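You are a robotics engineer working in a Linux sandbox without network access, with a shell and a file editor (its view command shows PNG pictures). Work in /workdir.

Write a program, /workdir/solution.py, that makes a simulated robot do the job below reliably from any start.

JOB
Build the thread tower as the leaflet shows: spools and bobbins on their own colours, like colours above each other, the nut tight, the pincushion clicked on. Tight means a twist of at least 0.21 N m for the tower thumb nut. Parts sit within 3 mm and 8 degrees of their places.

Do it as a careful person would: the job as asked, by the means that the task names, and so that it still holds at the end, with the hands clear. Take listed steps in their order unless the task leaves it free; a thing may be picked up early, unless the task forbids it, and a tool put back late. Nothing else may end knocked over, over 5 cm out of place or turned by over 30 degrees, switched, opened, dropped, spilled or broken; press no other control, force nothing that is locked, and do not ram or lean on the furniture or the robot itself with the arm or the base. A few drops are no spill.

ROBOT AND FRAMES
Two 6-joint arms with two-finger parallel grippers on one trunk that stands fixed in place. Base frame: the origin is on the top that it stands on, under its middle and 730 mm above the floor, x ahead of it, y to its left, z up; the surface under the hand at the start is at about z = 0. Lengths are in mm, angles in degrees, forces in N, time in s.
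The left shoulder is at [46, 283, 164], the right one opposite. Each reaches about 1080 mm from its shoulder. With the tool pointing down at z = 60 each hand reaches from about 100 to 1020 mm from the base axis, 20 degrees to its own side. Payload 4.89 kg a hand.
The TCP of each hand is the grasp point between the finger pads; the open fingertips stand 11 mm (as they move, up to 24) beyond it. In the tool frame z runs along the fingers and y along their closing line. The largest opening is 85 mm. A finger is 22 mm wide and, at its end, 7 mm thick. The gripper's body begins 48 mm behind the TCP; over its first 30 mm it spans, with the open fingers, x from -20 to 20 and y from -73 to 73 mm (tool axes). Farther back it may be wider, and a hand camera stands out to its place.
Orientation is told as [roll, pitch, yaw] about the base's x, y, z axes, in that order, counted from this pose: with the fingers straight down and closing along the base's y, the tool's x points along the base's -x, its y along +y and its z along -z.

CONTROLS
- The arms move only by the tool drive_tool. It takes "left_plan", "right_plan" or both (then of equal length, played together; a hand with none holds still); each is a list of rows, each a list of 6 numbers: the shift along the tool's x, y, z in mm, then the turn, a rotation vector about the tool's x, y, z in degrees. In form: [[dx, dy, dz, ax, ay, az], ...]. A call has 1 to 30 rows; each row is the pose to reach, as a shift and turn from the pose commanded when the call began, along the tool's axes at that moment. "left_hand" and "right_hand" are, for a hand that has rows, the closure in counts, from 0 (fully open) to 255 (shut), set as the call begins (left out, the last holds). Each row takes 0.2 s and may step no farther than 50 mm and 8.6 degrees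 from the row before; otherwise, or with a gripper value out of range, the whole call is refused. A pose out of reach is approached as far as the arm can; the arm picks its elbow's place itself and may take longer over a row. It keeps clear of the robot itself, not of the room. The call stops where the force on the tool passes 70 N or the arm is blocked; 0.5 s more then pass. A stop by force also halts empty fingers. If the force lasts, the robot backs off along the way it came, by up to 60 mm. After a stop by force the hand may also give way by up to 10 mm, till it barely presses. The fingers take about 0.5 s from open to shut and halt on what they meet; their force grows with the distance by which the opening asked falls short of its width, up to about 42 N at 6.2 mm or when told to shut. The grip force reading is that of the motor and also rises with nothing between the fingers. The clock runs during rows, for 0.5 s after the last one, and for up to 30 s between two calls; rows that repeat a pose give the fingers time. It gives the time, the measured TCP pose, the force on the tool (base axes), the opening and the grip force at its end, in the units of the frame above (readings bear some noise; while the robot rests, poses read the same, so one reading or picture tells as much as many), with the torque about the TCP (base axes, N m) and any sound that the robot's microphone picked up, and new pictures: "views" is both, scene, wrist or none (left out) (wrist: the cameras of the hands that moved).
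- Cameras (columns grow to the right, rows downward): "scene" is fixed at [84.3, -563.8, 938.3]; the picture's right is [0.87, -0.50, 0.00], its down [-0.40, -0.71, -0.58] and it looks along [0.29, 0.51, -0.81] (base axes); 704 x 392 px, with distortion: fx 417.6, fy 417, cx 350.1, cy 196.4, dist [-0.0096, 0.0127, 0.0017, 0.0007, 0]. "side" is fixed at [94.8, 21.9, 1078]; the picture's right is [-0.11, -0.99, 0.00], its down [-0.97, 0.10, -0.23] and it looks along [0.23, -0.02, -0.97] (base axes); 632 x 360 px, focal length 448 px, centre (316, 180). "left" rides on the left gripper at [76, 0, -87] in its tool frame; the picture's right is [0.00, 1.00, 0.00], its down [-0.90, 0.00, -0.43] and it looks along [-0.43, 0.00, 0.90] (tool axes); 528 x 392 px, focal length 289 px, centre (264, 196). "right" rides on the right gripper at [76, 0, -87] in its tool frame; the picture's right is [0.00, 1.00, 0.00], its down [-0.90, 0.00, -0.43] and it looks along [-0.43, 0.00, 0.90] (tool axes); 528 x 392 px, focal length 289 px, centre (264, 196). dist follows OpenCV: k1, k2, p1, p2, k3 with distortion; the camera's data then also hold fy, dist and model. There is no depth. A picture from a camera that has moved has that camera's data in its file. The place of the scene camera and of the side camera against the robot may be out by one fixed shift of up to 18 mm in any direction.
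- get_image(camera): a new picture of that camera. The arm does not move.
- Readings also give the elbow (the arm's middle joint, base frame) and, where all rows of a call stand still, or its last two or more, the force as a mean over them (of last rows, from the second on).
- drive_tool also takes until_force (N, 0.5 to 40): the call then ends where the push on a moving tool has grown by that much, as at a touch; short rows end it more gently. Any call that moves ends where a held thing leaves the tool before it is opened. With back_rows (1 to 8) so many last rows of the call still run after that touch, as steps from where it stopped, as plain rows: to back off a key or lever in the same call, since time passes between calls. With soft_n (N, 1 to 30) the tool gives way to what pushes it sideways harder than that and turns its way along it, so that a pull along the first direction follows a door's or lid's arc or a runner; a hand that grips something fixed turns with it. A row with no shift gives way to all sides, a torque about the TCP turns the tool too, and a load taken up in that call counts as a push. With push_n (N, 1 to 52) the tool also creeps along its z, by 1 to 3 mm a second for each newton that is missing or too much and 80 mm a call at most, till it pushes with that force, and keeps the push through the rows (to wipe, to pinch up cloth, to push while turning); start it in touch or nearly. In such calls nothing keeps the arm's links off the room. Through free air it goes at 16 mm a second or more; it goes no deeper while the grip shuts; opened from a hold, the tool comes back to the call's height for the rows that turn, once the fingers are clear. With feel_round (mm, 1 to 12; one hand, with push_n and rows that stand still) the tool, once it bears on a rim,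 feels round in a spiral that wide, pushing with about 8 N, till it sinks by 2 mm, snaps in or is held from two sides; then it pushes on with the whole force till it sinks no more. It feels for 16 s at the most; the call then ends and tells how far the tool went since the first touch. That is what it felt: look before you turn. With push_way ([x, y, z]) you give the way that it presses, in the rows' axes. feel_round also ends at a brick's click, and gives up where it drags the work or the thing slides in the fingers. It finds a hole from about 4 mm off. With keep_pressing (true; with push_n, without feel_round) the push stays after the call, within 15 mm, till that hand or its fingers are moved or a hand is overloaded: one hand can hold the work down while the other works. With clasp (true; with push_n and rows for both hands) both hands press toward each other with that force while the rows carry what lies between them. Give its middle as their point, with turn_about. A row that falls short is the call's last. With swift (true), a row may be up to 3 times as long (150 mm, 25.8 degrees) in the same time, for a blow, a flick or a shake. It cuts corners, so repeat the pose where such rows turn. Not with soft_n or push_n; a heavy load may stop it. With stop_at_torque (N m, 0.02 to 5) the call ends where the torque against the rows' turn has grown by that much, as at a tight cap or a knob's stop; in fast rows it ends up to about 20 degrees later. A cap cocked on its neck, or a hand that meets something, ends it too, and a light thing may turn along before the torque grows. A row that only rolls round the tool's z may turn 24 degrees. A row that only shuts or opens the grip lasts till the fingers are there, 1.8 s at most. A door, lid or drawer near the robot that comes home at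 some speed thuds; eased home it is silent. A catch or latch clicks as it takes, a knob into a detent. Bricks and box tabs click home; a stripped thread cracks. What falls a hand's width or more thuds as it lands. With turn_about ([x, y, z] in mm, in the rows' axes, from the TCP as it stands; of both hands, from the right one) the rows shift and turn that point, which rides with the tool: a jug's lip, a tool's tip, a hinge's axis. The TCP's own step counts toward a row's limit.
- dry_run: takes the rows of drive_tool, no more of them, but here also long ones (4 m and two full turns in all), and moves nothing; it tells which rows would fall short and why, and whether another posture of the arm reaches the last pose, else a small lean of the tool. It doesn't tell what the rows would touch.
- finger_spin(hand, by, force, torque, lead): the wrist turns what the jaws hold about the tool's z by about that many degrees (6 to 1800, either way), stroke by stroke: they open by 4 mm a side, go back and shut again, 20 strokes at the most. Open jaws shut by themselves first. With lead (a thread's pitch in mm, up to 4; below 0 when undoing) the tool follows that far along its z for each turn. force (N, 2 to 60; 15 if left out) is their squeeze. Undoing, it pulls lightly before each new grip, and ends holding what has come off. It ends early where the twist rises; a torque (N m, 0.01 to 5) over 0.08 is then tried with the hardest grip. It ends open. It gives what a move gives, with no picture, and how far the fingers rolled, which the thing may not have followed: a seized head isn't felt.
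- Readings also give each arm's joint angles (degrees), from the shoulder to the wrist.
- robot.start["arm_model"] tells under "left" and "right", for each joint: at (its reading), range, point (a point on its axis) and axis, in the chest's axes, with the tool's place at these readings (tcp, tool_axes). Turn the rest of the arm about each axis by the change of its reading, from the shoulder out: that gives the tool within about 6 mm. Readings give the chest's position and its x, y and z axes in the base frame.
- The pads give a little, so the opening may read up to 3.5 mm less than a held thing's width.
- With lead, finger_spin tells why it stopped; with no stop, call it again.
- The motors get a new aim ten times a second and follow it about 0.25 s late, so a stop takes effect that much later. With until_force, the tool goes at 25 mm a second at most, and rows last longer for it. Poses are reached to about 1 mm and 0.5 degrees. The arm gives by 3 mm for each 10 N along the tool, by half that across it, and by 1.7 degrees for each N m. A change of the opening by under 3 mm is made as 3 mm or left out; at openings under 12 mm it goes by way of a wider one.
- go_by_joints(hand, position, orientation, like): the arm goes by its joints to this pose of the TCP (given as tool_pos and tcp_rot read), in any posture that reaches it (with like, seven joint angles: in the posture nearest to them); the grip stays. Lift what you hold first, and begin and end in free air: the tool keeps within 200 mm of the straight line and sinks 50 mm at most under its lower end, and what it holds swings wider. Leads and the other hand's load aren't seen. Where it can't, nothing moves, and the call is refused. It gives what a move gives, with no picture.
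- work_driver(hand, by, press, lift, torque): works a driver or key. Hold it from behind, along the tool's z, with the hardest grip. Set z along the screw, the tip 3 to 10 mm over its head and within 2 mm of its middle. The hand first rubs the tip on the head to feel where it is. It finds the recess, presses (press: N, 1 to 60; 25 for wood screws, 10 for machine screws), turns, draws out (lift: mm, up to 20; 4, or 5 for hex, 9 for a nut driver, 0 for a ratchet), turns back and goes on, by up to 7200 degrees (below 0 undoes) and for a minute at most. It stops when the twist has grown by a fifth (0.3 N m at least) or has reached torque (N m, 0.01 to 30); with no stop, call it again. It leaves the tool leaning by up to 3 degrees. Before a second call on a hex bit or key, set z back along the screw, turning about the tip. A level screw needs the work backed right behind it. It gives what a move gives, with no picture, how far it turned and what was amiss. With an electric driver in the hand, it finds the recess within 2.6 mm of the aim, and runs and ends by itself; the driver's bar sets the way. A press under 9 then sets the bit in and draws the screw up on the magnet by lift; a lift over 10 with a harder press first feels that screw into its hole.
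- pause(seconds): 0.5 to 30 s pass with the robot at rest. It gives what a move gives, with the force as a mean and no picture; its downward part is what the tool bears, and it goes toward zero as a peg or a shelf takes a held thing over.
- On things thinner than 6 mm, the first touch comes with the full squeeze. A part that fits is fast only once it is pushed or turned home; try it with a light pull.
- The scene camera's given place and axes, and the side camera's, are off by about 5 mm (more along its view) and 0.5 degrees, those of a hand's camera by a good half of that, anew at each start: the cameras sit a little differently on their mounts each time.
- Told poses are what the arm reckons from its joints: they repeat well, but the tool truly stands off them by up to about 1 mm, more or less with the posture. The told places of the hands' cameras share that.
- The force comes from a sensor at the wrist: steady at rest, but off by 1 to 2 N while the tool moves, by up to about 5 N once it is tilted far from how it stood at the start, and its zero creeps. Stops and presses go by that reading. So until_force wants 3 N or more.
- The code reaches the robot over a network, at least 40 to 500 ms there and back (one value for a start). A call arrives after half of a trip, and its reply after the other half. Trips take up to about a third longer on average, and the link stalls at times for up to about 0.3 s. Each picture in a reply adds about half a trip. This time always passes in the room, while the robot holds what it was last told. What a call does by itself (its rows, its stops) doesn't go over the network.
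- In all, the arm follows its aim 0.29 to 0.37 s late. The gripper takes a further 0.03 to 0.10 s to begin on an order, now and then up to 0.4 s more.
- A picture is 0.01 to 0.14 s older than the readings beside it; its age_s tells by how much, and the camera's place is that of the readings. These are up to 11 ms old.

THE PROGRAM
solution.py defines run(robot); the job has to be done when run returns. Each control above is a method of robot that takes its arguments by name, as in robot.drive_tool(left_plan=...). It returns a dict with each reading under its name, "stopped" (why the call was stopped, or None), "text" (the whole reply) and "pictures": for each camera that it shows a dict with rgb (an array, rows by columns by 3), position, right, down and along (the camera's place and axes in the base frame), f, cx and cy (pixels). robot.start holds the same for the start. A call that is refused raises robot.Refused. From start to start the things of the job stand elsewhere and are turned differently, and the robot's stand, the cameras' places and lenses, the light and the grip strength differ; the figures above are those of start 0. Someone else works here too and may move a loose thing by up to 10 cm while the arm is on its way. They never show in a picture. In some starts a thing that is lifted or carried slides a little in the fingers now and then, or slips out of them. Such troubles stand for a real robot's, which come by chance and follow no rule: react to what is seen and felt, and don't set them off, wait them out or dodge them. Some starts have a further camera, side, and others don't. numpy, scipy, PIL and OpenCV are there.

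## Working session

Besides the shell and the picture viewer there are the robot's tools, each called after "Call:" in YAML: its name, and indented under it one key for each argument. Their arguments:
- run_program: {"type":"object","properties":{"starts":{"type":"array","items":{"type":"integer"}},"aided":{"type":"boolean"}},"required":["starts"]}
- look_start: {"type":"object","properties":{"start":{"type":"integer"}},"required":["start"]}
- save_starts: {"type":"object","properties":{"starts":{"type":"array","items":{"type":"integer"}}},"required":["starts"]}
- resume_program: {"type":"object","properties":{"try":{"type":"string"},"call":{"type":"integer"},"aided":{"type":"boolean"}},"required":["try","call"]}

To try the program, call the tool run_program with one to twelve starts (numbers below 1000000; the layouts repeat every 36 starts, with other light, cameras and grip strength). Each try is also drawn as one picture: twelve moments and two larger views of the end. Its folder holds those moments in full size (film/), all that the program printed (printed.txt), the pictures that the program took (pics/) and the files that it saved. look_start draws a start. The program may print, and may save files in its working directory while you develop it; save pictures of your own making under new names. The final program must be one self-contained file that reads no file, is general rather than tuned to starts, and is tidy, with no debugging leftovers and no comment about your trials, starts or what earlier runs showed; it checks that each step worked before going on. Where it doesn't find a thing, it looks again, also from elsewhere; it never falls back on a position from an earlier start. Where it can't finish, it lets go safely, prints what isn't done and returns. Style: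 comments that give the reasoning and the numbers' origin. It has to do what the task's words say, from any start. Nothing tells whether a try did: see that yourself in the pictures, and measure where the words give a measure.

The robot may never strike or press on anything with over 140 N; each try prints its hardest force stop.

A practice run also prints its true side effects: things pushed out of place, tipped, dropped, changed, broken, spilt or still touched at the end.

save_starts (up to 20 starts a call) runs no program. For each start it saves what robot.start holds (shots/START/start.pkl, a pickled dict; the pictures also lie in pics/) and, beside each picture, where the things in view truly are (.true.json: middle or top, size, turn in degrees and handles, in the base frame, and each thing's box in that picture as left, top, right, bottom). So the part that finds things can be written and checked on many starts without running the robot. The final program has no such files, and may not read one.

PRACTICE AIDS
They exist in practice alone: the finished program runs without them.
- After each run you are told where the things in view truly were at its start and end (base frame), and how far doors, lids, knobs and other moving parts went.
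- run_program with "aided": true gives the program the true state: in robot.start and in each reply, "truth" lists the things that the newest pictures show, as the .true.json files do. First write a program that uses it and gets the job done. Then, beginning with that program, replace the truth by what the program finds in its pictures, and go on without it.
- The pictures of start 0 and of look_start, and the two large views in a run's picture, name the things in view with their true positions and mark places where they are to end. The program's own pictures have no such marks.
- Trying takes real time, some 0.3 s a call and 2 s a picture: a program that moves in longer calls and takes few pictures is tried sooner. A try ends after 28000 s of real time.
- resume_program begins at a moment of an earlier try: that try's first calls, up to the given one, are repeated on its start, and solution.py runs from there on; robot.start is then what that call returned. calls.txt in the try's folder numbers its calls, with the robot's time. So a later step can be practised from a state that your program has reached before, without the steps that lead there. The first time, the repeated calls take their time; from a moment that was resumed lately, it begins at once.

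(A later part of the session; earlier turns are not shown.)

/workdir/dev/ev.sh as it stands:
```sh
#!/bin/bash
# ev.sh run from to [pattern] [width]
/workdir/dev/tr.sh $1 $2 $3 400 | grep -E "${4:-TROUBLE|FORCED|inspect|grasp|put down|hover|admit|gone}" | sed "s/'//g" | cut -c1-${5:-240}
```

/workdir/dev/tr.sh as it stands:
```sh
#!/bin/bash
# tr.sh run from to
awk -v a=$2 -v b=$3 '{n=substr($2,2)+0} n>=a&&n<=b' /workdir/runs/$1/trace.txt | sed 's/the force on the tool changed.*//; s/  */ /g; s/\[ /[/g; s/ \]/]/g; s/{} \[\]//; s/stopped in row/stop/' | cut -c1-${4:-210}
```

Call:
run_program:
  starts: [82,83,84,86,87,88,90,91,108,109,116,117]

```text
start 82: the program ran to its end; ended at 3064 s after 1648 calls; force stops 1, the hardest at 73 N; side effects: none; picture: runs/041_start82/film.png
truly, at the start (base frame, mm): thread tower base middle [316.0, -32.0, 93.0], turned -85.0 degrees; wooden spool middle [282.0, 206.0, 30.0], turned -175.0 degrees; matching bobbin middle [277.0, 152.0, 13.0], turned 168.0 degrees; wooden spool middle [287.0, 286.0, 30.0], turned -172.0 degrees; matching bobbin middle [296.0, 246.0, 13.0], turned -87.0 degrees; wooden spool middle [492.0, 286.0, 23.0], turned 82.0 degrees; matching bobbin middle [225.0, 254.0, 13.0], turned 35.0 degrees; wooden spool middle [343.0, 276.0, 30.0], turned -89.0 degrees; matching bobbin middle [493.0, 156.0, 6.0], turned 38.0 degrees; wooden spool middle [422.0, 260.0, 30.0], turned -90.0 degrees; matching bobbin middle [393.0, 320.0, 13.0], turned -114.0 degrees; wooden spool middle [405.0, 199.0, 30.0], turned 82.0 degrees; matching bobbin middle [556.0, 102.0, 6.0], turned 120.0 degrees; long column middle [389.0, 141.0, 39.0], turned -155.0 degrees; short column middle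 [342.0, 132.0, 21.0], turned -90.0 degrees; bobbin tier middle [412.0, -382.0, 20.0], turned -90.0 degrees
truly, at the end (base frame, mm): thread tower base middle [322.0, -35.0, 93.0], turned -87.0 degrees; wooden spool middle [264.0, -73.0, 45.0], turned -177.0 degrees; matching bobbin middle [280.0, -60.0, 100.0], turned 152.0 degrees; wooden spool middle [326.0, -104.0, 45.0], turned -177.0 degrees; matching bobbin middle [322.0, -85.0, 100.0], turned -90.0 degrees; wooden spool middle [384.0, -66.0, 45.0], turned 80.0 degrees; matching bobbin middle [574.0, -164.0, 10.0], turned 36.0 degrees; wooden spool middle [380.0, 3.0, 45.0], turned -101.0 degrees; matching bobbin middle [364.0, -9.0, 100.0], turned 32.0 degrees; wooden spool middle [318.0, 35.0, 45.0], turned -92.0 degrees; matching bobbin middle [321.0, 15.0, 100.0], turned -119.0 degrees; wooden spool middle [260.0, -4.0, 45.0], turned 80.0 degrees; matching bobbin middle [278.0, -10.0, 100.0], turned 83.0 degrees; long column middle [322.0, -34.0, 54.0], turned -156.0 degrees; short column middle [322.0, -34.0, 126.0], turned -85.0 degrees; bobbin tier middle [322.0, -34.0, 99.0], turned -89.0 degrees
Trouble: the right arm was held up: it met something.
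Trouble: the right arm was held up: stopped in row 13 (right hand): the force on the tool passed its limit at 73 N (the readings are from after the stop); the commanded pose is now the measured one.
Trouble: the right arm was held up: it met something.
Trouble: the jaws didn't get hold of the bobbin tier.
Trouble: the jaws didn't get hold of the thumb nut.
Trouble: the jaws didn't get hold of the thumb nut.
Trouble: the tower can't be made out.
Trouble: the tower can't be made out.
Trouble: the tower can't be made out.
Trouble: the tower can't be made out.
Trouble: the tower can't be made out.
Trouble: the tower can't be made out.
Trouble: the tower can't be made out.
Trouble: the tower can't be made out.
Trouble: the tower can't be made out.
Trouble: the tower can't be made out.
Trouble: the tower can't be made out.
Trouble: the tower can't be made out.
Trouble: the tower can't be made out.
Trouble: the tower can't be made out.
Trouble: the tower can't be made out.
Trouble: the tower can't be made out.
Trouble: the tower can't be made out.
Trouble: the tower can't be made out.
Trouble: the tower can't be made out.
Trouble: the tower can't be made out.
Trouble: the tower can't be made out.
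Trouble: the tower can't be made out.
Trouble: the tower can't be made out.
Stopped: 24 tries have not taken the tower further.
Not done: 2 x thimble to set, 1 x pincushion to set.

start 83: the program ran to its end; ended at 988 s after 487 calls; force stops 0; side effects: none; picture: runs/041_start83/film.png
truly, at the start (base frame, mm): thread tower base middle [298.0, 16.0, 93.0], turned 81.0 degrees; wooden spool middle [358.0, 390.0, 30.0], turned -90.0 degrees; matching bobbin middle [174.0, 324.0, 13.0], turned -90.0 degrees; wooden spool middle [303.0, 376.0, 30.0], turned 157.0 degrees; matching bobbin middle [293.0, 240.0, 13.0], turned 149.0 degrees; wooden spool middle [358.0, 258.0, 30.0], turned -90.0 degrees; matching bobbin middle [174.0, 390.0, 13.0], turned -90.0 degrees; wooden spool middle [294.0, 324.0, 30.0], turned -90.0 degrees; matching bobbin middle [423.0, 296.0, 6.0], turned -9.0 degrees; wooden spool middle [346.0, 310.0, 30.0], turned 57.0 degrees; matching bobbin middle [413.0, 239.0, 6.0], turned -2.0 degrees; wooden spool middle [225.0, 272.0, 30.0], turned -152.0 degrees; matching bobbin middle [432.0, 376.0, 6.0], turned -113.0 degrees; long column middle [362.0, 184.0, 39.0], turned -114.0 degrees; short column middle [278.0, 196.0, 21.0], turned -90.0 degrees; bobbin tier middle [362.0, -332.0, 20.0], turned -90.0 degrees
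truly, at the end (base frame, mm): thread tower base middle [298.0, 16.0, 93.0], turned 81.0 degrees; wooden spool middle [363.0, 41.0, 45.0], turned -89.0 degrees; matching bobbin middle [344.0, 33.0, 100.0], turned -86.0 degrees; wooden spool middle [309.0, 85.0, 45.0], turned 159.0 degrees; matching bobbin middle [306.0, 65.0, 100.0], turned 150.0 degrees; wooden spool middle [243.0, 60.0, 45.0], turned -90.0 degrees; matching bobbin middle [260.0, 48.0, 100.0], turned -11.0 degrees; wooden spool middle [233.0, -9.0, 45.0], turned -90.0 degrees; matching bobbin middle [251.0, -1.0, 100.0], turned -115.0 degrees; wooden spool middle [287.0, -53.0, 45.0], turned 55.0 degrees; matching bobbin middle [289.0, -33.0, 100.0], turned -66.0 degrees; wooden spool middle [352.0, -29.0, 45.0], turned -162.0 degrees; matching bobbin middle [336.0, -16.0, 100.0], turned -113.0 degrees; long column middle [298.0, 16.0, 54.0], turned -118.0 degrees; short column middle [298.0, 15.0, 126.0], turned -90.0 degrees; bobbin tier middle [298.0, 16.0, 99.0], turned 80.0 degrees
The thread tower is built.

start 84: the program ran to its end; ended at 674 s after 439 calls; force stops 0; side effects: none; picture: runs/041_start84/film.png
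truly, at the start (base frame, mm): thread tower base middle [224.0, -89.0, 93.0], turned 3.0 degrees; wooden spool middle [397.0, 283.0, 30.0], turned 68.0 degrees; matching bobbin middle [221.0, 234.0, 13.0], turned 17.0 degrees; wooden spool middle [486.0, 224.0, 23.0], turned 85.0 degrees; matching bobbin middle [296.0, 210.0, 13.0], turned -90.0 degrees; wooden spool middle [422.0, 144.0, 30.0], turned -90.0 degrees; matching bobbin middle [238.0, 276.0, 13.0], turned -90.0 degrees; wooden spool middle [489.0, 123.0, 23.0], turned -106.0 degrees; matching bobbin middle [282.0, 170.0, 13.0], turned 139.0 degrees; wooden spool middle [360.0, 136.0, 30.0], turned 28.0 degrees; matching bobbin middle [408.0, 221.0, 13.0], turned 104.0 degrees; wooden spool middle [340.0, 193.0, 30.0], turned -32.0 degrees; matching bobbin middle [296.0, 276.0, 13.0], turned -90.0 degrees; long column middle [415.0, 82.0, 39.0], turned -90.0 degrees; short column middle [362.0, 67.0, 21.0], turned 19.0 degrees; bobbin tier middle [356.0, -439.0, 20.0], turned 79.0 degrees
truly, at the end (base frame, mm): thread tower base middle [223.0, -89.0, 93.0], turned 3.0 degrees; wooden spool middle [261.0, -148.0, 45.0], turned 68.0 degrees; matching bobbin middle [221.0, 234.0, 13.0], turned 17.0 degrees; wooden spool middle [293.0, -86.0, 45.0], turned 55.0 degrees; matching bobbin middle [296.0, 210.0, 13.0], turned -90.0 degrees; wooden spool middle [255.0, -27.0, 45.0], turned -91.0 degrees; matching bobbin middle [238.0, 276.0, 13.0], turned -90.0 degrees; wooden spool middle [186.0, -30.0, 45.0], turned -106.0 degrees; matching bobbin middle [282.0, 170.0, 13.0], turned 139.0 degrees; wooden spool middle [154.0, -92.0, 45.0], turned 28.0 degrees; matching bobbin middle [408.0, 221.0,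 13.0], turned 104.0 degrees; wooden spool middle [192.0, -152.0, 45.0], turned -19.0 degrees; matching bobbin middle [296.0, 276.0, 13.0], turned -90.0 degrees; long column middle [223.0, -89.0, 54.0], turned -83.0 degrees; short column middle [362.0, 67.0, 21.0], turned 19.0 degrees; bobbin tier middle [223.0, -90.0, 99.0], turned 3.0 degrees
Trouble: the purple spool has been moved.
Trouble: the purple spool slipped out of the fingers.  It may have slid down its peg.
Trouble: the purple spool doesn't sit in its place.
Trouble: the bobbin tier doesn't sit in its place.
Stopped: a bobbin tier is nowhere to be found.
Not done: 1 x bobbin tier to set, 6 x bobbin to set, 1 x short column to set, 1 x thimble tier to set, 1 x thumb nut to set, 2 x thimble to set, 1 x pincushion to set, the nut to tighten.

start 86: the program ran to its end; ended at 972 s after 502 calls; force stops 0; side effects: none; picture: runs/041_start86/film.png
truly, at the start (base frame, mm): thread tower base middle [216.0, -25.0, 93.0], turned 176.0 degrees; wooden spool middle [283.0, 185.0, 30.0], turned 110.0 degrees; matching bobbin middle [238.0, 260.0, 13.0], turned -90.0 degrees; wooden spool middle [491.0, 173.0, 23.0], turned -23.0 degrees; matching bobbin middle [339.0, 236.0, 13.0], turned -3.0 degrees; wooden spool middle [385.0, 322.0, 30.0], turned 18.0 degrees; matching bobbin middle [238.0, 326.0, 13.0], turned -90.0 degrees; wooden spool middle [302.0, 306.0, 30.0], turned 28.0 degrees; matching bobbin middle [494.0, 265.0, 6.0], turned -18.0 degrees; wooden spool middle [486.0, 316.0, 23.0], turned 155.0 degrees; matching bobbin middle [238.0, 194.0, 13.0], turned -90.0 degrees; wooden spool middle [336.0, 179.0, 30.0], turned -114.0 degrees; matching bobbin middle [221.0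, 157.0, 13.0], turned -62.0 degrees; long column middle [411.0, 115.0, 39.0], turned 129.0 degrees; short column middle [342.0, 132.0, 21.0], turned -90.0 degrees; bobbin tier middle [405.0, -375.0, 20.0], turned -91.0 degrees
truly, at the end (base frame, mm): thread tower base middle [216.0, -25.0, 93.0], turned 176.0 degrees; wooden spool middle [185.0, 38.0, 45.0], turned 109.0 degrees; matching bobbin middle [196.0, 21.0, 100.0], turned -10.0 degrees; wooden spool middle [147.0, -21.0, 45.0], turned -41.0 degrees; matching bobbin middle [166.0, -20.0, 100.0], turned -5.0 degrees; wooden spool middle [177.0, -83.0, 45.0], turned 18.0 degrees; matching bobbin middle [186.0, -66.0, 100.0], turned 174.0 degrees; wooden spool middle [247.0, -88.0, 45.0], turned 29.0 degrees; matching bobbin middle [236.0, -71.0, 100.0], turned -29.0 degrees; wooden spool middle [286.0, -30.0, 45.0], turned 120.0 degrees; matching bobbin middle [265.0, -31.0, 100.0], turned -66.0 degrees; wooden spool middle [256.0, 32.0, 45.0], turned -140.0 degrees; matching bobbin middle [246.0, 15.0, 100.0], turned 82.0 degrees; long column middle [216.0, -25.0, 54.0], turned 130.0 degrees; short column middle [216.0, -26.0, 126.0], turned -90.0 degrees; bobbin tier middle [216.0, -25.0, 99.0], turned 174.0 degrees
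The thread tower is built.

start 87: the program ran to its end; ended at 707 s after 402 calls; force stops 0; side effects: none; picture: runs/041_start87/film.png
truly, at the start (base frame, mm): thread tower base middle [320.0, -76.0, 93.0], turned -89.0 degrees; wooden spool middle [471.0, 252.0, 23.0], turned 93.0 degrees; matching bobbin middle [238.0, 210.0, 13.0], turned -90.0 degrees; wooden spool middle [387.0, 266.0, 30.0], turned -57.0 degrees; matching bobbin middle [426.0, 147.0, 13.0], turned 14.0 degrees; wooden spool middle [377.0, 152.0, 30.0], turned -88.0 degrees; matching bobbin middle [238.0, 276.0, 13.0], turned -90.0 degrees; wooden spool middle [486.0, 188.0, 23.0], turned 11.0 degrees; matching bobbin middle [288.0, 173.0, 13.0], turned -84.0 degrees; wooden spool middle [422.0, 210.0, 30.0], turned -90.0 degrees; matching bobbin middle [223.0, 170.0, 13.0], turned 18.0 degrees; wooden spool middle [489.0, 132.0, 23.0], turned 56.0 degrees; matching bobbin middle [296.0, 276.0, 13.0], turned -90.0 degrees; long column middle [411.0, 93.0, 39.0], turned -166.0 degrees; short column middle [306.0, 87.0, 21.0], turned 76.0 degrees; bobbin tier middle [412.0, -432.0, 20.0], turned -90.0 degrees
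truly, at the end (base frame, mm): thread tower base middle [320.0, -76.0, 93.0], turned -89.0 degrees; wooden spool middle [260.0, -112.0, 45.0], turned 103.0 degrees; matching bobbin middle [238.0, 210.0, 13.0], turned -90.0 degrees; wooden spool middle [321.0, -146.0, 45.0], turned -57.0 degrees; matching bobbin middle [426.0, 147.0, 13.0], turned 14.0 degrees; wooden spool middle [381.0, -110.0, 45.0], turned -83.0 degrees; matching bobbin middle [238.0, 276.0, 13.0], turned -90.0 degrees; wooden spool middle [380.0, -40.0, 45.0], turned 10.0 degrees; matching bobbin middle [288.0, 173.0, 13.0], turned -84.0 degrees; wooden spool middle [318.0, -6.0, 45.0], turned -90.0 degrees; matching bobbin middle [223.0, 170.0, 13.0], turned 18.0 degrees; wooden spool middle [259.0, -42.0, 45.0], turned 51.0 degrees; matching bobbin middle [296.0, 276.0, 13.0], turned -90.0 degrees; long column middle [319.0, -76.0, 54.0], turned -166.0 degrees; short column middle [306.0, 87.0, 21.0], turned 76.0 degrees; bobbin tier middle [320.0, -76.0, 99.0], turned -89.0 degrees
Trouble: the bobbin tier slipped out of the fingers.
Trouble: the bobbin tier doesn't sit in its place.
Stopped: a bobbin tier is nowhere to be found.
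Not done: 1 x bobbin tier to set, 6 x bobbin to set, 1 x short column to set, 1 x thimble tier to set, 1 x thumb nut to set, 2 x thimble to set, 1 x pincushion to set, the nut to tighten.

start 88: the program ran to its end; ended at 942 s after 495 calls; force stops 0; side effects: none; picture: runs/041_start88/film.png
truly, at the start (base frame, mm): thread tower base middle [239.0, -44.0, 93.0], turned -90.0 degrees; wooden spool middle [479.0, 306.0, 23.0], turned -5.0 degrees; matching bobbin middle [241.0, 239.0, 13.0], turned -134.0 degrees; wooden spool middle [310.0, 215.0, 30.0], turned 80.0 degrees; matching bobbin middle [476.0, 261.0, 6.0], turned -15.0 degrees; wooden spool middle [487.0, 205.0, 23.0], turned 60.0 degrees; matching bobbin middle [294.0, 153.0, 13.0], turned -107.0 degrees; wooden spool middle [358.0, 260.0, 30.0], turned -90.0 degrees; matching bobbin middle [490.0, 151.0, 6.0], turned 87.0 degrees; wooden spool middle [422.0, 260.0, 30.0], turned -90.0 degrees; matching bobbin middle [253.0, 291.0, 13.0], turned -9.0 degrees; wooden spool middle [420.0, 205.0, 30.0], turned -42.0 degrees; matching bobbin middle [265.0, 332.0, 13.0], turned 14.0 degrees; long column middle [415.0, 132.0, 39.0], turned -90.0 degrees; short column middle [342.0, 132.0, 21.0], turned -90.0 degrees; bobbin tier middle [412.0, -382.0, 20.0], turned -90.0 degrees
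truly, at the end (base frame, mm): thread tower base middle [239.0, -44.0, 93.0], turned -90.0 degrees; wooden spool middle [178.0, -79.0, 45.0], turned -5.0 degrees; matching bobbin middle [196.0, -68.0, 100.0], turned -150.0 degrees; wooden spool middle [239.0, -114.0, 45.0], turned 81.0 degrees; matching bobbin middle [237.0, -95.0, 100.0], turned -56.0 degrees; wooden spool middle [300.0, -80.0, 45.0], turned 60.0 degrees; matching bobbin middle [282.0, -70.0, 100.0], turned -106.0 degrees; wooden spool middle [299.0, -10.0, 45.0], turned -91.0 degrees; matching bobbin middle [283.0, -21.0, 100.0], turned 87.0 degrees; wooden spool middle [240.0, 25.0, 45.0], turned -86.0 degrees; matching bobbin middle [241.0, 6.0, 100.0], turned 12.0 degrees; wooden spool middle [178.0, -9.0, 45.0], turned -41.0 degrees; matching bobbin middle [197.0, -18.0, 100.0], turned -89.0 degrees; long column middle [238.0, -44.0, 54.0], turned -92.0 degrees; short column middle [239.0, -45.0, 126.0], turned -91.0 degrees; bobbin tier middle [239.0, -44.0, 99.0], turned -92.0 degrees
Trouble: the bobbin tier slipped out of the fingers.
The thread tower is built.

start 90: the program ran to its end; ended at 1035 s after 548 calls; force stops 0; side effects: none; picture: runs/041_start90/film.png
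truly, at the start (base frame, mm): thread tower base middle [277.0, -33.0, 93.0], turned -2.0 degrees; wooden spool middle [412.0, 327.0, 30.0], turned 102.0 degrees; matching bobbin middle [228.0, 239.0, 13.0], turned -45.0 degrees; wooden spool middle [236.0, 298.0, 30.0], turned 112.0 degrees; matching bobbin middle [279.0, 154.0, 13.0], turned -115.0 degrees; wooden spool middle [289.0, 265.0, 30.0], turned -18.0 degrees; matching bobbin middle [292.0, 334.0, 13.0], turned -162.0 degrees; wooden spool middle [358.0, 260.0, 30.0], turned -90.0 degrees; matching bobbin middle [484.0, 211.0, 6.0], turned -94.0 degrees; wooden spool middle [422.0, 238.0, 30.0], turned 176.0 degrees; matching bobbin middle [359.0, 209.0, 13.0], turned -151.0 degrees; wooden spool middle [300.0, 198.0, 30.0], turned -5.0 degrees; matching bobbin middle [483.0, 288.0, 6.0], turned 119.0 degrees; long column middle [415.0, 132.0, 39.0], turned -90.0 degrees; short column middle [358.0, 125.0, 21.0], turned 15.0 degrees; bobbin tier middle [412.0, -382.0, 20.0], turned -90.0 degrees
truly, at the end (base frame, mm): thread tower base middle [276.0, -33.0, 93.0], turned -2.0 degrees; wooden spool middle [308.0, -95.0, 45.0], turned 102.0 degrees; matching bobbin middle [298.0, -78.0, 100.0], turned -75.0 degrees; wooden spool middle [346.0, -36.0, 45.0], turned 99.0 degrees; matching bobbin middle [326.0, -36.0, 100.0], turned -85.0 degrees; wooden spool middle [314.0, 25.0, 45.0], turned -18.0 degrees; matching bobbin middle [303.0, 8.0, 100.0], turned -155.0 degrees; wooden spool middle [244.0, 28.0, 45.0], turned -90.0 degrees; matching bobbin middle [254.0, 11.0, 100.0], turned -130.0 degrees; wooden spool middle [206.0, -30.0, 45.0], turned 175.0 degrees; matching bobbin middle [226.0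, -30.0, 100.0], turned -151.0 degrees; wooden spool middle [239.0, -92.0, 45.0], turned -4.0 degrees; matching bobbin middle [249.0, -75.0, 100.0], turned 92.0 degrees; long column middle [276.0, -33.0, 54.0], turned -94.0 degrees; short column middle [276.0, -34.0, 126.0], turned 13.0 degrees; bobbin tier middle [276.0, -33.0, 99.0], turned -3.0 degrees
Trouble: the orange spool slipped out of the fingers.
Trouble: the purple bobbin slipped out of the fingers.
The thread tower is built.

start 91: the program ran to its end; ended at 1000 s after 501 calls; force stops 0; side effects: none; picture: runs/041_start91/film.png
truly, at the start (base frame, mm): thread tower base middle [300.0, -42.0, 93.0], turned -88.0 degrees; wooden spool middle [305.0, 323.0, 30.0], turned -33.0 degrees; matching bobbin middle [300.0, 155.0, 13.0], turned -45.0 degrees; wooden spool middle [362.0, 307.0, 30.0], turned -91.0 degrees; matching bobbin middle [243.0, 250.0, 13.0], turned 124.0 degrees; wooden spool middle [486.0, 272.0, 23.0], turned 97.0 degrees; matching bobbin middle [421.0, 196.0, 13.0], turned 91.0 degrees; wooden spool middle [347.0, 222.0, 30.0], turned -93.0 degrees; matching bobbin middle [416.0, 244.0, 13.0], turned -96.0 degrees; wooden spool middle [299.0, 249.0, 30.0], turned -91.0 degrees; matching bobbin middle [230.0, 301.0, 13.0], turned -114.0 degrees; wooden spool middle [482.0, 332.0, 23.0], turned 12.0 degrees; matching bobbin middle [226.0, 199.0, 13.0], turned -98.0 degrees; long column middle [401.0, 144.0, 39.0], turned 64.0 degrees; short column middle [342.0, 132.0, 21.0], turned -90.0 degrees; bobbin tier middle [409.0, -382.0, 20.0], turned -89.0 degrees
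truly, at the end (base frame, mm): thread tower base middle [300.0, -42.0, 93.0], turned -88.0 degrees; wooden spool middle [241.0, -79.0, 45.0], turned -33.0 degrees; matching bobbin middle [258.0, -68.0, 100.0], turned -49.0 degrees; wooden spool middle [303.0, -112.0, 45.0], turned -81.0 degrees; matching bobbin middle [301.0, -92.0, 100.0], turned 80.0 degrees; wooden spool middle [362.0, -76.0, 45.0], turned 82.0 degrees; matching bobbin middle [344.0, -67.0, 100.0], turned 90.0 degrees; wooden spool middle [360.0, -6.0, 45.0], turned -118.0 degrees; matching bobbin middle [344.0, -16.0, 100.0], turned -96.0 degrees; wooden spool middle [299.0, 27.0, 45.0], turned -91.0 degrees; matching bobbin middle [300.0, 8.0, 100.0], turned -53.0 degrees; wooden spool middle [239.0, -9.0, 45.0], turned 12.0 degrees; matching bobbin middle [257.0, -18.0, 100.0], turned -100.0 degrees; long column middle [300.0, -42.0, 54.0], turned 66.0 degrees; short column middle [300.0, -43.0, 126.0], turned -91.0 degrees; bobbin tier middle [300.0, -42.0, 99.0], turned -89.0 degrees
Trouble: the purple bobbin has been moved.
The thread tower is built.

start 108: the program ran to its end; ended at 1050 s after 569 calls; force stops 0; side effects: none; picture: runs/041_start108/film.png
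truly, at the start (base frame, mm): thread tower base middle [320.0, -40.0, 93.0], turned -90.0 degrees; wooden spool middle [432.0, 312.0, 30.0], turned 177.0 degrees; matching bobbin middle [361.0, 239.0, 13.0], turned 133.0 degrees; wooden spool middle [358.0, 326.0, 30.0], turned -90.0 degrees; matching bobbin middle [295.0, 226.0, 13.0], turned -179.0 degrees; wooden spool middle [400.0, 186.0, 30.0], turned -31.0 degrees; matching bobbin middle [238.0, 326.0, 13.0], turned -90.0 degrees; wooden spool middle [261.0, 177.0, 30.0], turned -101.0 degrees; matching bobbin middle [486.0, 170.0, 6.0], turned -153.0 degrees; wooden spool middle [422.0, 260.0, 30.0], turned -90.0 degrees; matching bobbin middle [229.0, 221.0, 13.0], turned -171.0 degrees; wooden spool middle [489.0, 251.0, 23.0], turned -58.0 degrees; matching bobbin middle [307.0, 295.0, 13.0], turned -56.0 degrees; long column middle [395.0, 132.0, 39.0], turned -3.0 degrees; short column middle [342.0, 132.0, 21.0], turned -90.0 degrees; bobbin tier middle [412.0, -382.0, 20.0], turned -90.0 degrees
truly, at the end (base frame, mm): thread tower base middle [320.0, -39.0, 93.0], turned -90.0 degrees; wooden spool middle [260.0, -74.0, 45.0], turned 178.0 degrees; matching bobbin middle [277.0, -63.0, 100.0], turned 128.0 degrees; wooden spool middle [320.0, -109.0, 45.0], turned -92.0 degrees; matching bobbin middle [320.0, -89.0, 100.0], turned 180.0 degrees; wooden spool middle [380.0, -74.0, 45.0], turned -31.0 degrees; matching bobbin middle [363.0, -65.0, 100.0], turned -91.0 degrees; wooden spool middle [381.0, -4.0, 45.0], turned -97.0 degrees; matching bobbin middle [363.0, -15.0, 100.0], turned -153.0 degrees; wooden spool middle [320.0, 31.0, 45.0], turned -161.0 degrees; matching bobbin middle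 [321.0, 11.0, 100.0], turned -114.0 degrees; wooden spool middle [259.0, -5.0, 45.0], turned -54.0 degrees; matching bobbin middle [278.0, -14.0, 100.0], turned -81.0 degrees; long column middle [320.0, -39.0, 54.0], turned -8.0 degrees; short column middle [320.0, -39.0, 126.0], turned -104.0 degrees; bobbin tier middle [320.0, -39.0, 99.0], turned -91.0 degrees
Trouble: the blue spool slipped out of the fingers.
The thread tower is built.

start 109: the program ran to its end; ended at 1123 s after 494 calls; force stops 0; side effects: none; picture: runs/041_start109/film.png
truly, at the start (base frame, mm): thread tower base middle [358.0, -41.0, 93.0], turned 86.0 degrees; wooden spool middle [429.0, 284.0, 30.0], turned -40.0 degrees; matching bobbin middle [489.0, 327.0, 6.0], turned -153.0 degrees; wooden spool middle [358.0, 326.0, 30.0], turned -90.0 degrees; matching bobbin middle [340.0, 192.0, 13.0], turned 144.0 degrees; wooden spool middle [278.0, 320.0, 30.0], turned 89.0 degrees; matching bobbin middle [387.0, 187.0, 13.0], turned -135.0 degrees; wooden spool middle [482.0, 152.0, 23.0], turned -82.0 degrees; matching bobbin middle [265.0, 253.0, 13.0], turned -44.0 degrees; wooden spool middle [480.0, 211.0, 23.0], turned -39.0 degrees; matching bobbin middle [268.0, 212.0, 13.0], turned 99.0 degrees; wooden spool middle [369.0, 255.0, 30.0], turned -119.0 degrees; matching bobbin middle [490.0, 266.0, 6.0], turned -114.0 degrees; long column middle [390.0, 115.0, 39.0], turned -122.0 degrees; short column middle [342.0, 132.0, 21.0], turned -90.0 degrees; bobbin tier middle [412.0, -382.0, 20.0], turned -90.0 degrees
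truly, at the end (base frame, mm): thread tower base middle [357.0, -41.0, 93.0], turned 86.0 degrees; wooden spool middle [420.0, -10.0, 45.0], turned -41.0 degrees; matching bobbin middle [402.0, -20.0, 100.0], turned -154.0 degrees; wooden spool middle [362.0, 29.0, 45.0], turned -90.0 degrees; matching bobbin middle [362.0, 9.0, 100.0], turned 144.0 degrees; wooden spool middle [299.0, -1.0, 45.0], turned 89.0 degrees; matching bobbin middle [317.0, -11.0, 100.0], turned -145.0 degrees; wooden spool middle [294.0, -71.0, 45.0], turned -65.0 degrees; matching bobbin middle [312.0, -61.0, 100.0], turned -45.0 degrees; wooden spool middle [352.0, -110.0, 45.0], turned -39.0 degrees; matching bobbin middle [352.0, -90.0, 100.0], turned 98.0 degrees; wooden spool middle [415.0, -81.0, 45.0], turned -120.0 degrees; matching bobbin middle [398.0, -69.0, 100.0], turned -107.0 degrees; long column middle [357.0, -41.0, 54.0], turned -118.0 degrees; short column middle [358.0, -40.0, 126.0], turned -90.0 degrees; bobbin tier middle [357.0, -40.0, 99.0], turned 84.0 degrees
The thread tower is built.

start 116: the program ran to its end; ended at 979 s after 484 calls; force stops 0; side effects: none; picture: runs/041_start116/film.png
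truly, at the start (base frame, mm): thread tower base middle [215.0, -36.0, 93.0], turned -85.0 degrees; wooden spool middle [422.0, 326.0, 30.0], turned -90.0 degrees; matching bobbin middle [241.0, 176.0, 13.0], turned -76.0 degrees; wooden spool middle [474.0, 294.0, 23.0], turned 87.0 degrees; matching bobbin middle [310.0, 247.0, 13.0], turned -105.0 degrees; wooden spool middle [493.0, 231.0, 23.0], turned -45.0 degrees; matching bobbin middle [274.0, 292.0, 13.0], turned 92.0 degrees; wooden spool middle [373.0, 287.0, 30.0], turned 174.0 degrees; matching bobbin middle [224.0, 328.0, 13.0], turned -110.0 degrees; wooden spool middle [335.0, 196.0, 30.0], turned -153.0 degrees; matching bobbin middle [228.0, 219.0, 13.0], turned 11.0 degrees; wooden spool middle [398.0, 186.0, 30.0], turned -1.0 degrees; matching bobbin middle [231.0, 276.0, 13.0], turned 130.0 degrees; long column middle [415.0, 132.0, 39.0], turned -90.0 degrees; short column middle [342.0, 132.0, 21.0], turned -90.0 degrees; bobbin tier middle [412.0, -382.0, 20.0], turned -90.0 degrees
truly, at the end (base frame, mm): thread tower base middle [215.0, -36.0, 93.0], turned -85.0 degrees; wooden spool middle [158.0, -77.0, 45.0], turned -91.0 degrees; matching bobbin middle [173.0, -64.0, 100.0], turned -86.0 degrees; wooden spool middle [220.0, -106.0, 45.0], turned 82.0 degrees; matching bobbin middle [218.0, -86.0, 100.0], turned -105.0 degrees; wooden spool middle [279.0, -65.0, 45.0], turned -45.0 degrees; matching bobbin middle [259.0, -58.0, 100.0], turned 91.0 degrees; wooden spool middle [272.0, 4.0, 45.0], turned 173.0 degrees; matching bobbin middle [256.0, -8.0, 100.0], turned -110.0 degrees; wooden spool middle [209.0, 33.0, 45.0], turned -153.0 degrees; matching bobbin middle [211.0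, 14.0, 100.0], turned 75.0 degrees; wooden spool middle [151.0, -7.0, 45.0], turned 0.0 degrees; matching bobbin middle [169.0, -14.0, 100.0], turned -155.0 degrees; long column middle [214.0, -36.0, 54.0], turned -87.0 degrees; short column middle [214.0, -36.0, 126.0], turned -90.0 degrees; bobbin tier middle [214.0, -36.0, 99.0], turned -86.0 degrees
The thread tower is built.

start 117: the program ran to its end; ended at 899 s after 484 calls; force stops 0; side effects: none; picture: runs/041_start117/film.png
truly, at the start (base frame, mm): thread tower base middle [305.0, -53.0, 93.0], turned -89.0 degrees; wooden spool middle [488.0, 276.0, 23.0], turned 31.0 degrees; matching bobbin middle [251.0, 242.0, 13.0], turned 155.0 degrees; wooden spool middle [424.0, 311.0, 30.0], turned -59.0 degrees; matching bobbin middle [300.0, 233.0, 13.0], turned -111.0 degrees; wooden spool middle [243.0, 315.0, 30.0], turned -63.0 degrees; matching bobbin middle [359.0, 334.0, 13.0], turned -101.0 degrees; wooden spool middle [358.0, 260.0, 30.0], turned -90.0 degrees; matching bobbin middle [296.0, 194.0, 13.0], turned -90.0 degrees; wooden spool middle [422.0, 260.0, 30.0], turned -90.0 degrees; matching bobbin middle [238.0, 194.0, 13.0], turned -90.0 degrees; wooden spool middle [356.0, 214.0, 30.0], turned -6.0 degrees; matching bobbin middle [296.0, 326.0, 13.0], turned -90.0 degrees; long column middle [394.0, 118.0, 39.0], turned -178.0 degrees; short column middle [341.0, 144.0, 21.0], turned -97.0 degrees; bobbin tier middle [412.0, -382.0, 20.0], turned -90.0 degrees
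truly, at the end (base frame, mm): thread tower base middle [305.0, -54.0, 93.0], turned -89.0 degrees; wooden spool middle [245.0, -89.0, 45.0], turned 31.0 degrees; matching bobbin middle [263.0, -80.0, 100.0], turned 155.0 degrees; wooden spool middle [306.0, -123.0, 45.0], turned -59.0 degrees; matching bobbin middle [306.0, -103.0, 100.0], turned -111.0 degrees; wooden spool middle [366.0, -87.0, 45.0], turned -73.0 degrees; matching bobbin middle [349.0, -78.0, 100.0], turned -75.0 degrees; wooden spool middle [365.0, -18.0, 45.0], turned -91.0 degrees; matching bobbin middle [349.0, -29.0, 100.0], turned -25.0 degrees; wooden spool middle [304.0, 17.0, 45.0], turned -90.0 degrees; matching bobbin middle [305.0, -4.0, 100.0], turned -35.0 degrees; wooden spool middle [244.0, -20.0, 45.0], turned -5.0 degrees; matching bobbin middle [262.0, -29.0, 100.0], turned -149.0 degrees; long column middle [305.0, -54.0, 54.0], turned 175.0 degrees; short column middle [305.0, -54.0, 126.0], turned -106.0 degrees; bobbin tier middle [306.0, -54.0, 99.0], turned -89.0 degrees
The thread tower is built.
```

```bash
cd /workdir; for s in 84 87 82; do echo == $s; dev/ev.sh 041_start$s 0 2000 "TROUBLE|true up|doubt|rises|seat bobbin tier|afar|seat thimble tier" 170 | head -22; done
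```

```text
== 84
 145.2 #103 TROUBLE the purple spool has been moved
 192.4 #131 TROUBLE over the peg the purple spool slipped out of the fingers
 194.8 #133 doubt purple spool [-2.01 2.38 0.] q 0.40 shown 1.00
 209.1 #144 rises [0.10, 0.04, 0.06, 0.05, 0.05]
 209.1 #144 TROUBLE the purple spool doesnt sit in its place
 399.0 #270 afar [-0.47 5.43 0.] q 0.63 shown 0.70
 422.2 #281 true up -2.9 1.8 q 0.83 
 427.0 #285 doubt bobbin tier [0.27 -1.62 0.] q 0.34 shown 0.74
 438.6 #294 rises [0.33, 0.28, 0.23, 0.19, 0.15]
 438.6 #294 seat bobbin tier [0.32 -1.98 0.] q 0.33 shown 2.79 turn 5.2 
 438.6 #294 TROUBLE the bobbin tier doesnt sit in its place
== 87
 291.1 #177 TROUBLE the bobbin tier slipped out of the fingers
 341.9 #206 afar [2.85 -5.47 0.] q 0.73 shown 0.71
 360.9 #212 true up 0.5 0.4 q 0.85 
 364.8 #215 doubt bobbin tier [-0.24 1.55 0.] q 0.36 shown 0.77
 378.6 #224 rises [0.45, 0.42, 0.41, 0.32, 0.27]
 378.6 #224 seat bobbin tier [-1.47 2.37 0.] q 0.45 shown 2.81 turn 4.0 
 378.6 #224 TROUBLE the bobbin tier doesnt sit in its place
== 82
 517.7 #298 TROUBLE the right arm was held up: it met something
 552.5 #310 TROUBLE the right arm was held up: stop 13 (right hand): the force on the tool passed its limit at 73 N (the readings are from after the stop); the commanded 
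 594.7 #329 TROUBLE the right arm was held up: it met something
 703.4 #386 TROUBLE the jaws didnt get hold of the bobbin tier
 757.6 #415 afar [-1.28 -0.29 0.] q 0.75 shown 0.77
 778.2 #424 true up 1.8 0.1 q 0.89 
 783.7 #428 seat bobbin tier [-0.16 -0.84 0.] q 0.95 shown 0.76 turn 0.1 
1000.0 #570 true up 2.2 -2.1 q 0.65 
1004.6 #574 seat thimble tier [-0.36 -0.39 0.] q 0.71 shown 0.89 turn 0.7 
1046.7 #598 TROUBLE the jaws didnt get hold of the thumb nut
1123.4 #635 TROUBLE the jaws didnt get hold of the thumb nut
1446.4 #763 TROUBLE the tower cant be made out
1526.0 #806 TROUBLE the tower cant be made out
1625.6 #860 TROUBLE the tower cant be made out
1685.6 #892 TROUBLE the tower cant be made out
1768.0 #938 TROUBLE the tower cant be made out
1828.9 #971 TROUBLE the tower cant be made out
1891.5 #1004 TROUBLE the tower cant be made out
1951.4 #1036 TROUBLE the tower cant be made out
2011.7 #1069 TROUBLE the tower cant be made out
2074.2 #1102 TROUBLE the tower cant be made out
2134.0 #1134 TROUBLE the tower cant be made out
```

```bash
cd /workdir; dev/tr.sh 041_start84 236 294 170 | grep -v "drive" | cut -c1-150; echo; dev/tr.sh 041_start87 160 224 170 | grep -v "drive" | cut -c1-150; grep -h " base " runs/041_start8[247]/trace.txt | grep -v storey | cut -c1-150; grep -h afar runs/041_*/trace.txt
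```

```text
 351.5 #236 pushed [1.59 -0.39 82.51]
 352.8 #237 thread 77.4
 354.2 #238 pushed [1.81 -0.56 72.23]
 355.5 #239 thread 66.95
 356.9 #240 pushed [1.54 -0.3 62.48]
 358.0 #241 thread 61.15
 359.4 #242 pushed [1.74 -0.5 56.48]
 360.5 #243 thread 54.05
 362.0 #244 pushed [1.44 -0.4 49.28]
 363.0 #245 thread 47.65
 364.5 #246 pushed [1.66 -0.66 42.79]
 365.7 #247 thread 37.78
 367.1 #248 pushed [1.68 -0.26 33.7]
 368.4 #249 thread 28.38
 369.9 #250 pushed [1.66 -0.26 23.19]
 371.0 #251 thread 20.8
 372.6 #252 pushed [1.51 -0.34 16.03]
 373.7 #253 thread 13.41
 375.2 #254 pushed [1.33 -0.53 8.64]
 378.9 #257 seat long column [-0.17 -0.33 0.] q 0.73 shown 0.68 turn 0.0 
 387.0 #262 grasp bobbin tier 2.4 [354.9 -439.39 33.39 100. 30.] 33.6 23.56 30 tilt 0
 387.9 #263 hover bobbin tier True [0.21 0.11 0.] -0.0 q 0.90 shown 0.80
 398.0 #269 hold bobbin tier [-0.83 0.19 0.] [0. 0. 2.82] q 0.91 shown 0.72 
 398.0 #269 hold bobbin tier [-0.92 0.17 0.6] [0. 0. 2.81] q 0.95 shown 0.72 
 399.0 #270 afar [-0.47 5.43 0.] q 0.63 shown 0.70
 399.0 #270 tower [-0.64 4.96 -0.2] 0.21 q 0.63 shown 0.70 
 399.0 #270 storey base [0. 0. 0.] 0.04 q 0.63 shown 0.71 
 401.3 #272 thread 99.73
 402.8 #273 pushed [0.51 0.66 99.71]
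 412.6 #274 felt [0.53 -6.86 54.02]
 413.8 #275 thread 49.61
 415.2 #276 pushed [0.43 -6.48 41.93]
 416.9 #277 thread 28.82
 418.4 #278 pushed [0.35 -6.38 19.82]
 419.8 #279 thread 10.51
 421.3 #280 pushed [0.54 -6.67 2.12]
 422.2 #281 true up -2.9 1.8 q 0.83 
 427.0 #285 doubt bobbin tier [0.27 -1.62 0.] q 0.34 shown 0.74
 438.6 #294 tower [-0.42 -1.63 0.27] -0.21 q 0.28 shown 1.21 
 438.6 #294 rises ['0.33', '0.28', '0.23', '0.19', '0.15']
 438.6 #294 seat bobbin tier [0.32 -1.98 0.] q 0.33 shown 2.79 turn 5.2 
 438.6 #294 TROUBLE the bobbin tier doesn't sit in its place

 268.3 #162 thread -0.2
 272.2 #165 seat long column [0.43 -0.06 0.] q 0.80 shown 0.68 turn 0.0 
 281.8 #171 grasp bobbin tier 2.15 [412.4 -431.38 33.39 100. 30.] 33.6 101.11 30 tilt 0
 282.8 #172 hover bobbin tier True [0.14 0.27 0.] -0.0 q 0.90 shown 0.75
 291.1 #177 TROUBLE the bobbin tier slipped out of the fingers
 324.7 #196 inspect bobbin tier [412.59 -431.33 20.] guess 0.95/0 ['0.96/0'] ['0.96/0', '0.96/0'] [-0.12 0.1 0.] conv 0.31 
 324.7 #196 admit bobbin tier [412.46 -431.23 20.] q 0.96 shown 3.00 tilt 0
 327.9 #198 grasp bobbin tier 2.24 [412.46 -431.23 33.39 45. 30.] 33.6 48.27 30 tilt 0
 328.9 #199 hover bobbin tier True [-0.13 -0.19 0.] -0.0 q 0.92 shown 0.77
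 340.8 #205 hold bobbin tier [0.3 0.87 0.] [-0. 0. 0.15] q 0.91 shown 0.70 
 340.8 #205 hold bobbin tier [0.21 0.83 0.72] [-0. 0. 0.15] q 0.95 shown 0.70 
 341.9 #206 afar [2.85 -5.47 0.] q 0.73 shown 0.71
 341.9 #206 tower [3. -4.86 0.31] -0.01 q 0.73 shown 0.71 
 341.9 #206 storey base [0. 0. 0.] 0.12 q 0.74 shown 0.73 
 344.7 #208 thread 99.8
 346.3 #209 pushed [-0.23 -0.15 99.71]
 357.3 #210 felt [-3.54 4.62 27.79]
 359.9 #211 thread 0.1
 360.9 #212 true up 0.5 0.4 q 0.85 
 364.8 #215 doubt bobbin tier [-0.24 1.55 0.] q 0.36 shown 0.77
 378.6 #224 tower [0.43 1.06 0.21] 0.22 q 0.29 shown 1.21 
 378.6 #224 rises ['0.45', '0.42', '0.41', '0.32', '0.27']
 378.6 #224 seat bobbin tier [-1.47 2.37 0.] q 0.45 shown 2.81 turn 4.0 
 378.6 #224 TROUBLE the bobbin tier doesn't sit in its place
  21.6 #14 base right [315.51 -30.81   0.  ] -84.84 0.88 [-0.22  0.78 -1.3 ]
  64.3 #40 base left [315.84 -31.28   0.  ] 95.3 0.93 [0.99 0.72 3.39]
1135.6 #645 dry [ -36.07  362.19  117.57 -180.     30.  ] left hand would fall short: row 3 (row 3: the arm would meet the robot's body; short by 19.0
1135.6 #646 dry [ -34.15  347.63  117.57 -165.     30.  ] left hand would fall short: row 3 (row 3: the arm would meet the robot's body; short by 13.0
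1135.6 #647 dry [ -28.53  334.06  117.57 -150.     30.  ] left hand would fall short: row 3 (row 3: the arm would meet the robot's body; short by 11.0
1135.6 #648 dry [ 20.19 305.93 117.57 -90.    30.  ] left hand would fall short: row 2 (row 2: the arm would meet the robot's body; short by 69.0 mm a
1135.6 #649 dry [ -19.59  322.41  117.57 -135.     30.  ] left hand would fall short: row 1 (row 1: the arm would meet the robot's body; short by 115.
1135.6 #650 dry [   5.63  307.85  117.57 -105.     30.  ] left hand would fall short: row 2 (row 2: the arm would meet the robot's body; short by 76.0
1135.6 #651 dry [  -7.94  313.47  117.57 -120.     30.  ] left hand would fall short: row 2 (row 2: the arm would meet the robot's body; short by 94.0
1143.9 #653 dry [ 20.19 305.93 117.57 -90.    30.  ] left hand would fall short: row 2 (row 2: the arm would meet the robot's body; short by 70.0 mm a
1143.9 #654 dry [   5.63  307.85  117.57 -105.     30.  ] left hand would fall short: row 2 (row 2: the arm would meet the robot's body; short by 76.0
1143.9 #655 dry [  -7.94  313.47  117.57 -120.     30.  ] left hand would fall short: row 2 (row 2: the arm would meet the robot's body; short by 94.0
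1143.9 #656 dry [ -19.59  322.41  117.57 -135.     30.  ] left hand would fall short: row 1 (row 1: the arm would meet the robot's body; short by 115.
1143.9 #657 dry [ -28.53  334.06  117.57 -150.     30.  ] left hand would fall short: row 3 (row 3: the arm would meet the robot's body; short by 11.0
1143.9 #658 dry [ -34.15  347.63  117.57 -165.     30.  ] left hand would fall short: row 3 (row 3: the arm would meet the robot's body; short by 13.0
1143.9 #659 dry [ -36.07  362.19  117.57 -180.     30.  ] left hand would fall short: row 3 (row 3: the arm would meet the robot's body; short by 19.0
1145.9 #661 dry [  -7.94  313.47  117.57 -120.     30.  ] left hand would fall short: row 2 (row 2: the arm would meet the robot's body; short by 95.0
1145.9 #662 dry [ -19.59  322.41  117.57 -135.     30.  ] left hand would fall short: row 1 (row 1: the arm would meet the robot's body; short by 115.
1145.9 #663 dry [   5.63  307.85  117.57 -105.     30.  ] left hand would fall short: row 2 (row 2: the arm would meet the robot's body; short by 77.0
1145.9 #664 dry [ -28.53  334.06  117.57 -150.     30.  ] left hand would fall short: row 3 (row 3: the arm would meet the robot's body; short by 11.0
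1145.9 #665 dry [ -34.15  347.63  117.57 -165.     30.  ] left hand would fall short: row 3 (row 3: the arm would meet the robot's body; short by 15.0
1145.9 #666 dry [ 20.19 305.93 117.57 -90.    30.  ] left hand would fall short: row 2 (row 2: the arm would meet the robot's body; short by 70.0 mm a
1145.9 #667 dry [ -36.07  362.19  117.57 -180.     30.  ] left hand would fall short: row 3 (row 3: the arm would meet the robot's body; short by 19.0
1173.2 #682 dry [208.2  329.11 130.61 -60.    10.  ] left hand would fall short: row 3 (row 3: the arm would meet the robot's body; short by 6.0 mm an
2453.7 #1309 dry [ 182.09 -261.98  139.9   -90.      0.  ] right hand would fall short: row 1, 2, 3, 4, 5, 6 (row 1: the arm would meet the robot's bo
2470.5 #1320 dry [ 182.09 -267.31  139.9    90.      0.  ] right hand would fall short: row 3 (row 3: the arm would meet the robot's body; short by 4.
  18.7 #14 base right [222.41 -89.44   0.  ] 2.88 0.93 [-1.5  -2.02 -0.46]
  54.9 #40 base left [224.02 -90.07   0.  ] 2.65 0.87 [ 1.16 -0.15  0.28]
  21.6 #14 base right [319.71 -75.4    0.  ] 30.94 0.93 [-2.21 -0.45 -5.36]
  62.4 #40 base left [319.54 -78.61   0.  ] 90.99 0.92 [-2.   -1.19  5.26]
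 677.8 #387 dry [181.47 573.78 127.43   0.     0.  ] left hand would fall short: row 3 (row 3: the arm would meet the robot's body; short by 6.0 mm an
 444.4 #276 afar [ 0.5  -1.21  0.  ] q 0.72 shown 0.73
 387.2 #195 afar [-0.64  0.61  0.  ] q 0.72 shown 0.69
 328.3 #185 afar [ 2.18 -3.56  0.  ] q 0.70 shown 0.83
 302.3 #189 afar [0.87 0.8  0.  ] q 0.70 shown 0.74
 757.6 #415 afar [-1.28 -0.29  0.  ] q 0.75 shown 0.77
 330.1 #191 afar [ 0.58 -0.8   0.  ] q 0.73 shown 0.68
 399.0 #270 afar [-0.47  5.43  0.  ] q 0.63 shown 0.70
 310.9 #194 afar [-2.4   1.57  0.  ] q 0.74 shown 0.75
 341.9 #206 afar [ 2.85 -5.47  0.  ] q 0.73 shown 0.71
 328.8 #204 afar [-1.83 -0.49  0.  ] q 0.73 shown 0.77
 344.5 #218 afar [-1.77 -1.68  0.  ] q 0.75 shown 0.77
 307.1 #180 afar [-0.42 -2.07  0.  ] q 0.73 shown 0.75
```

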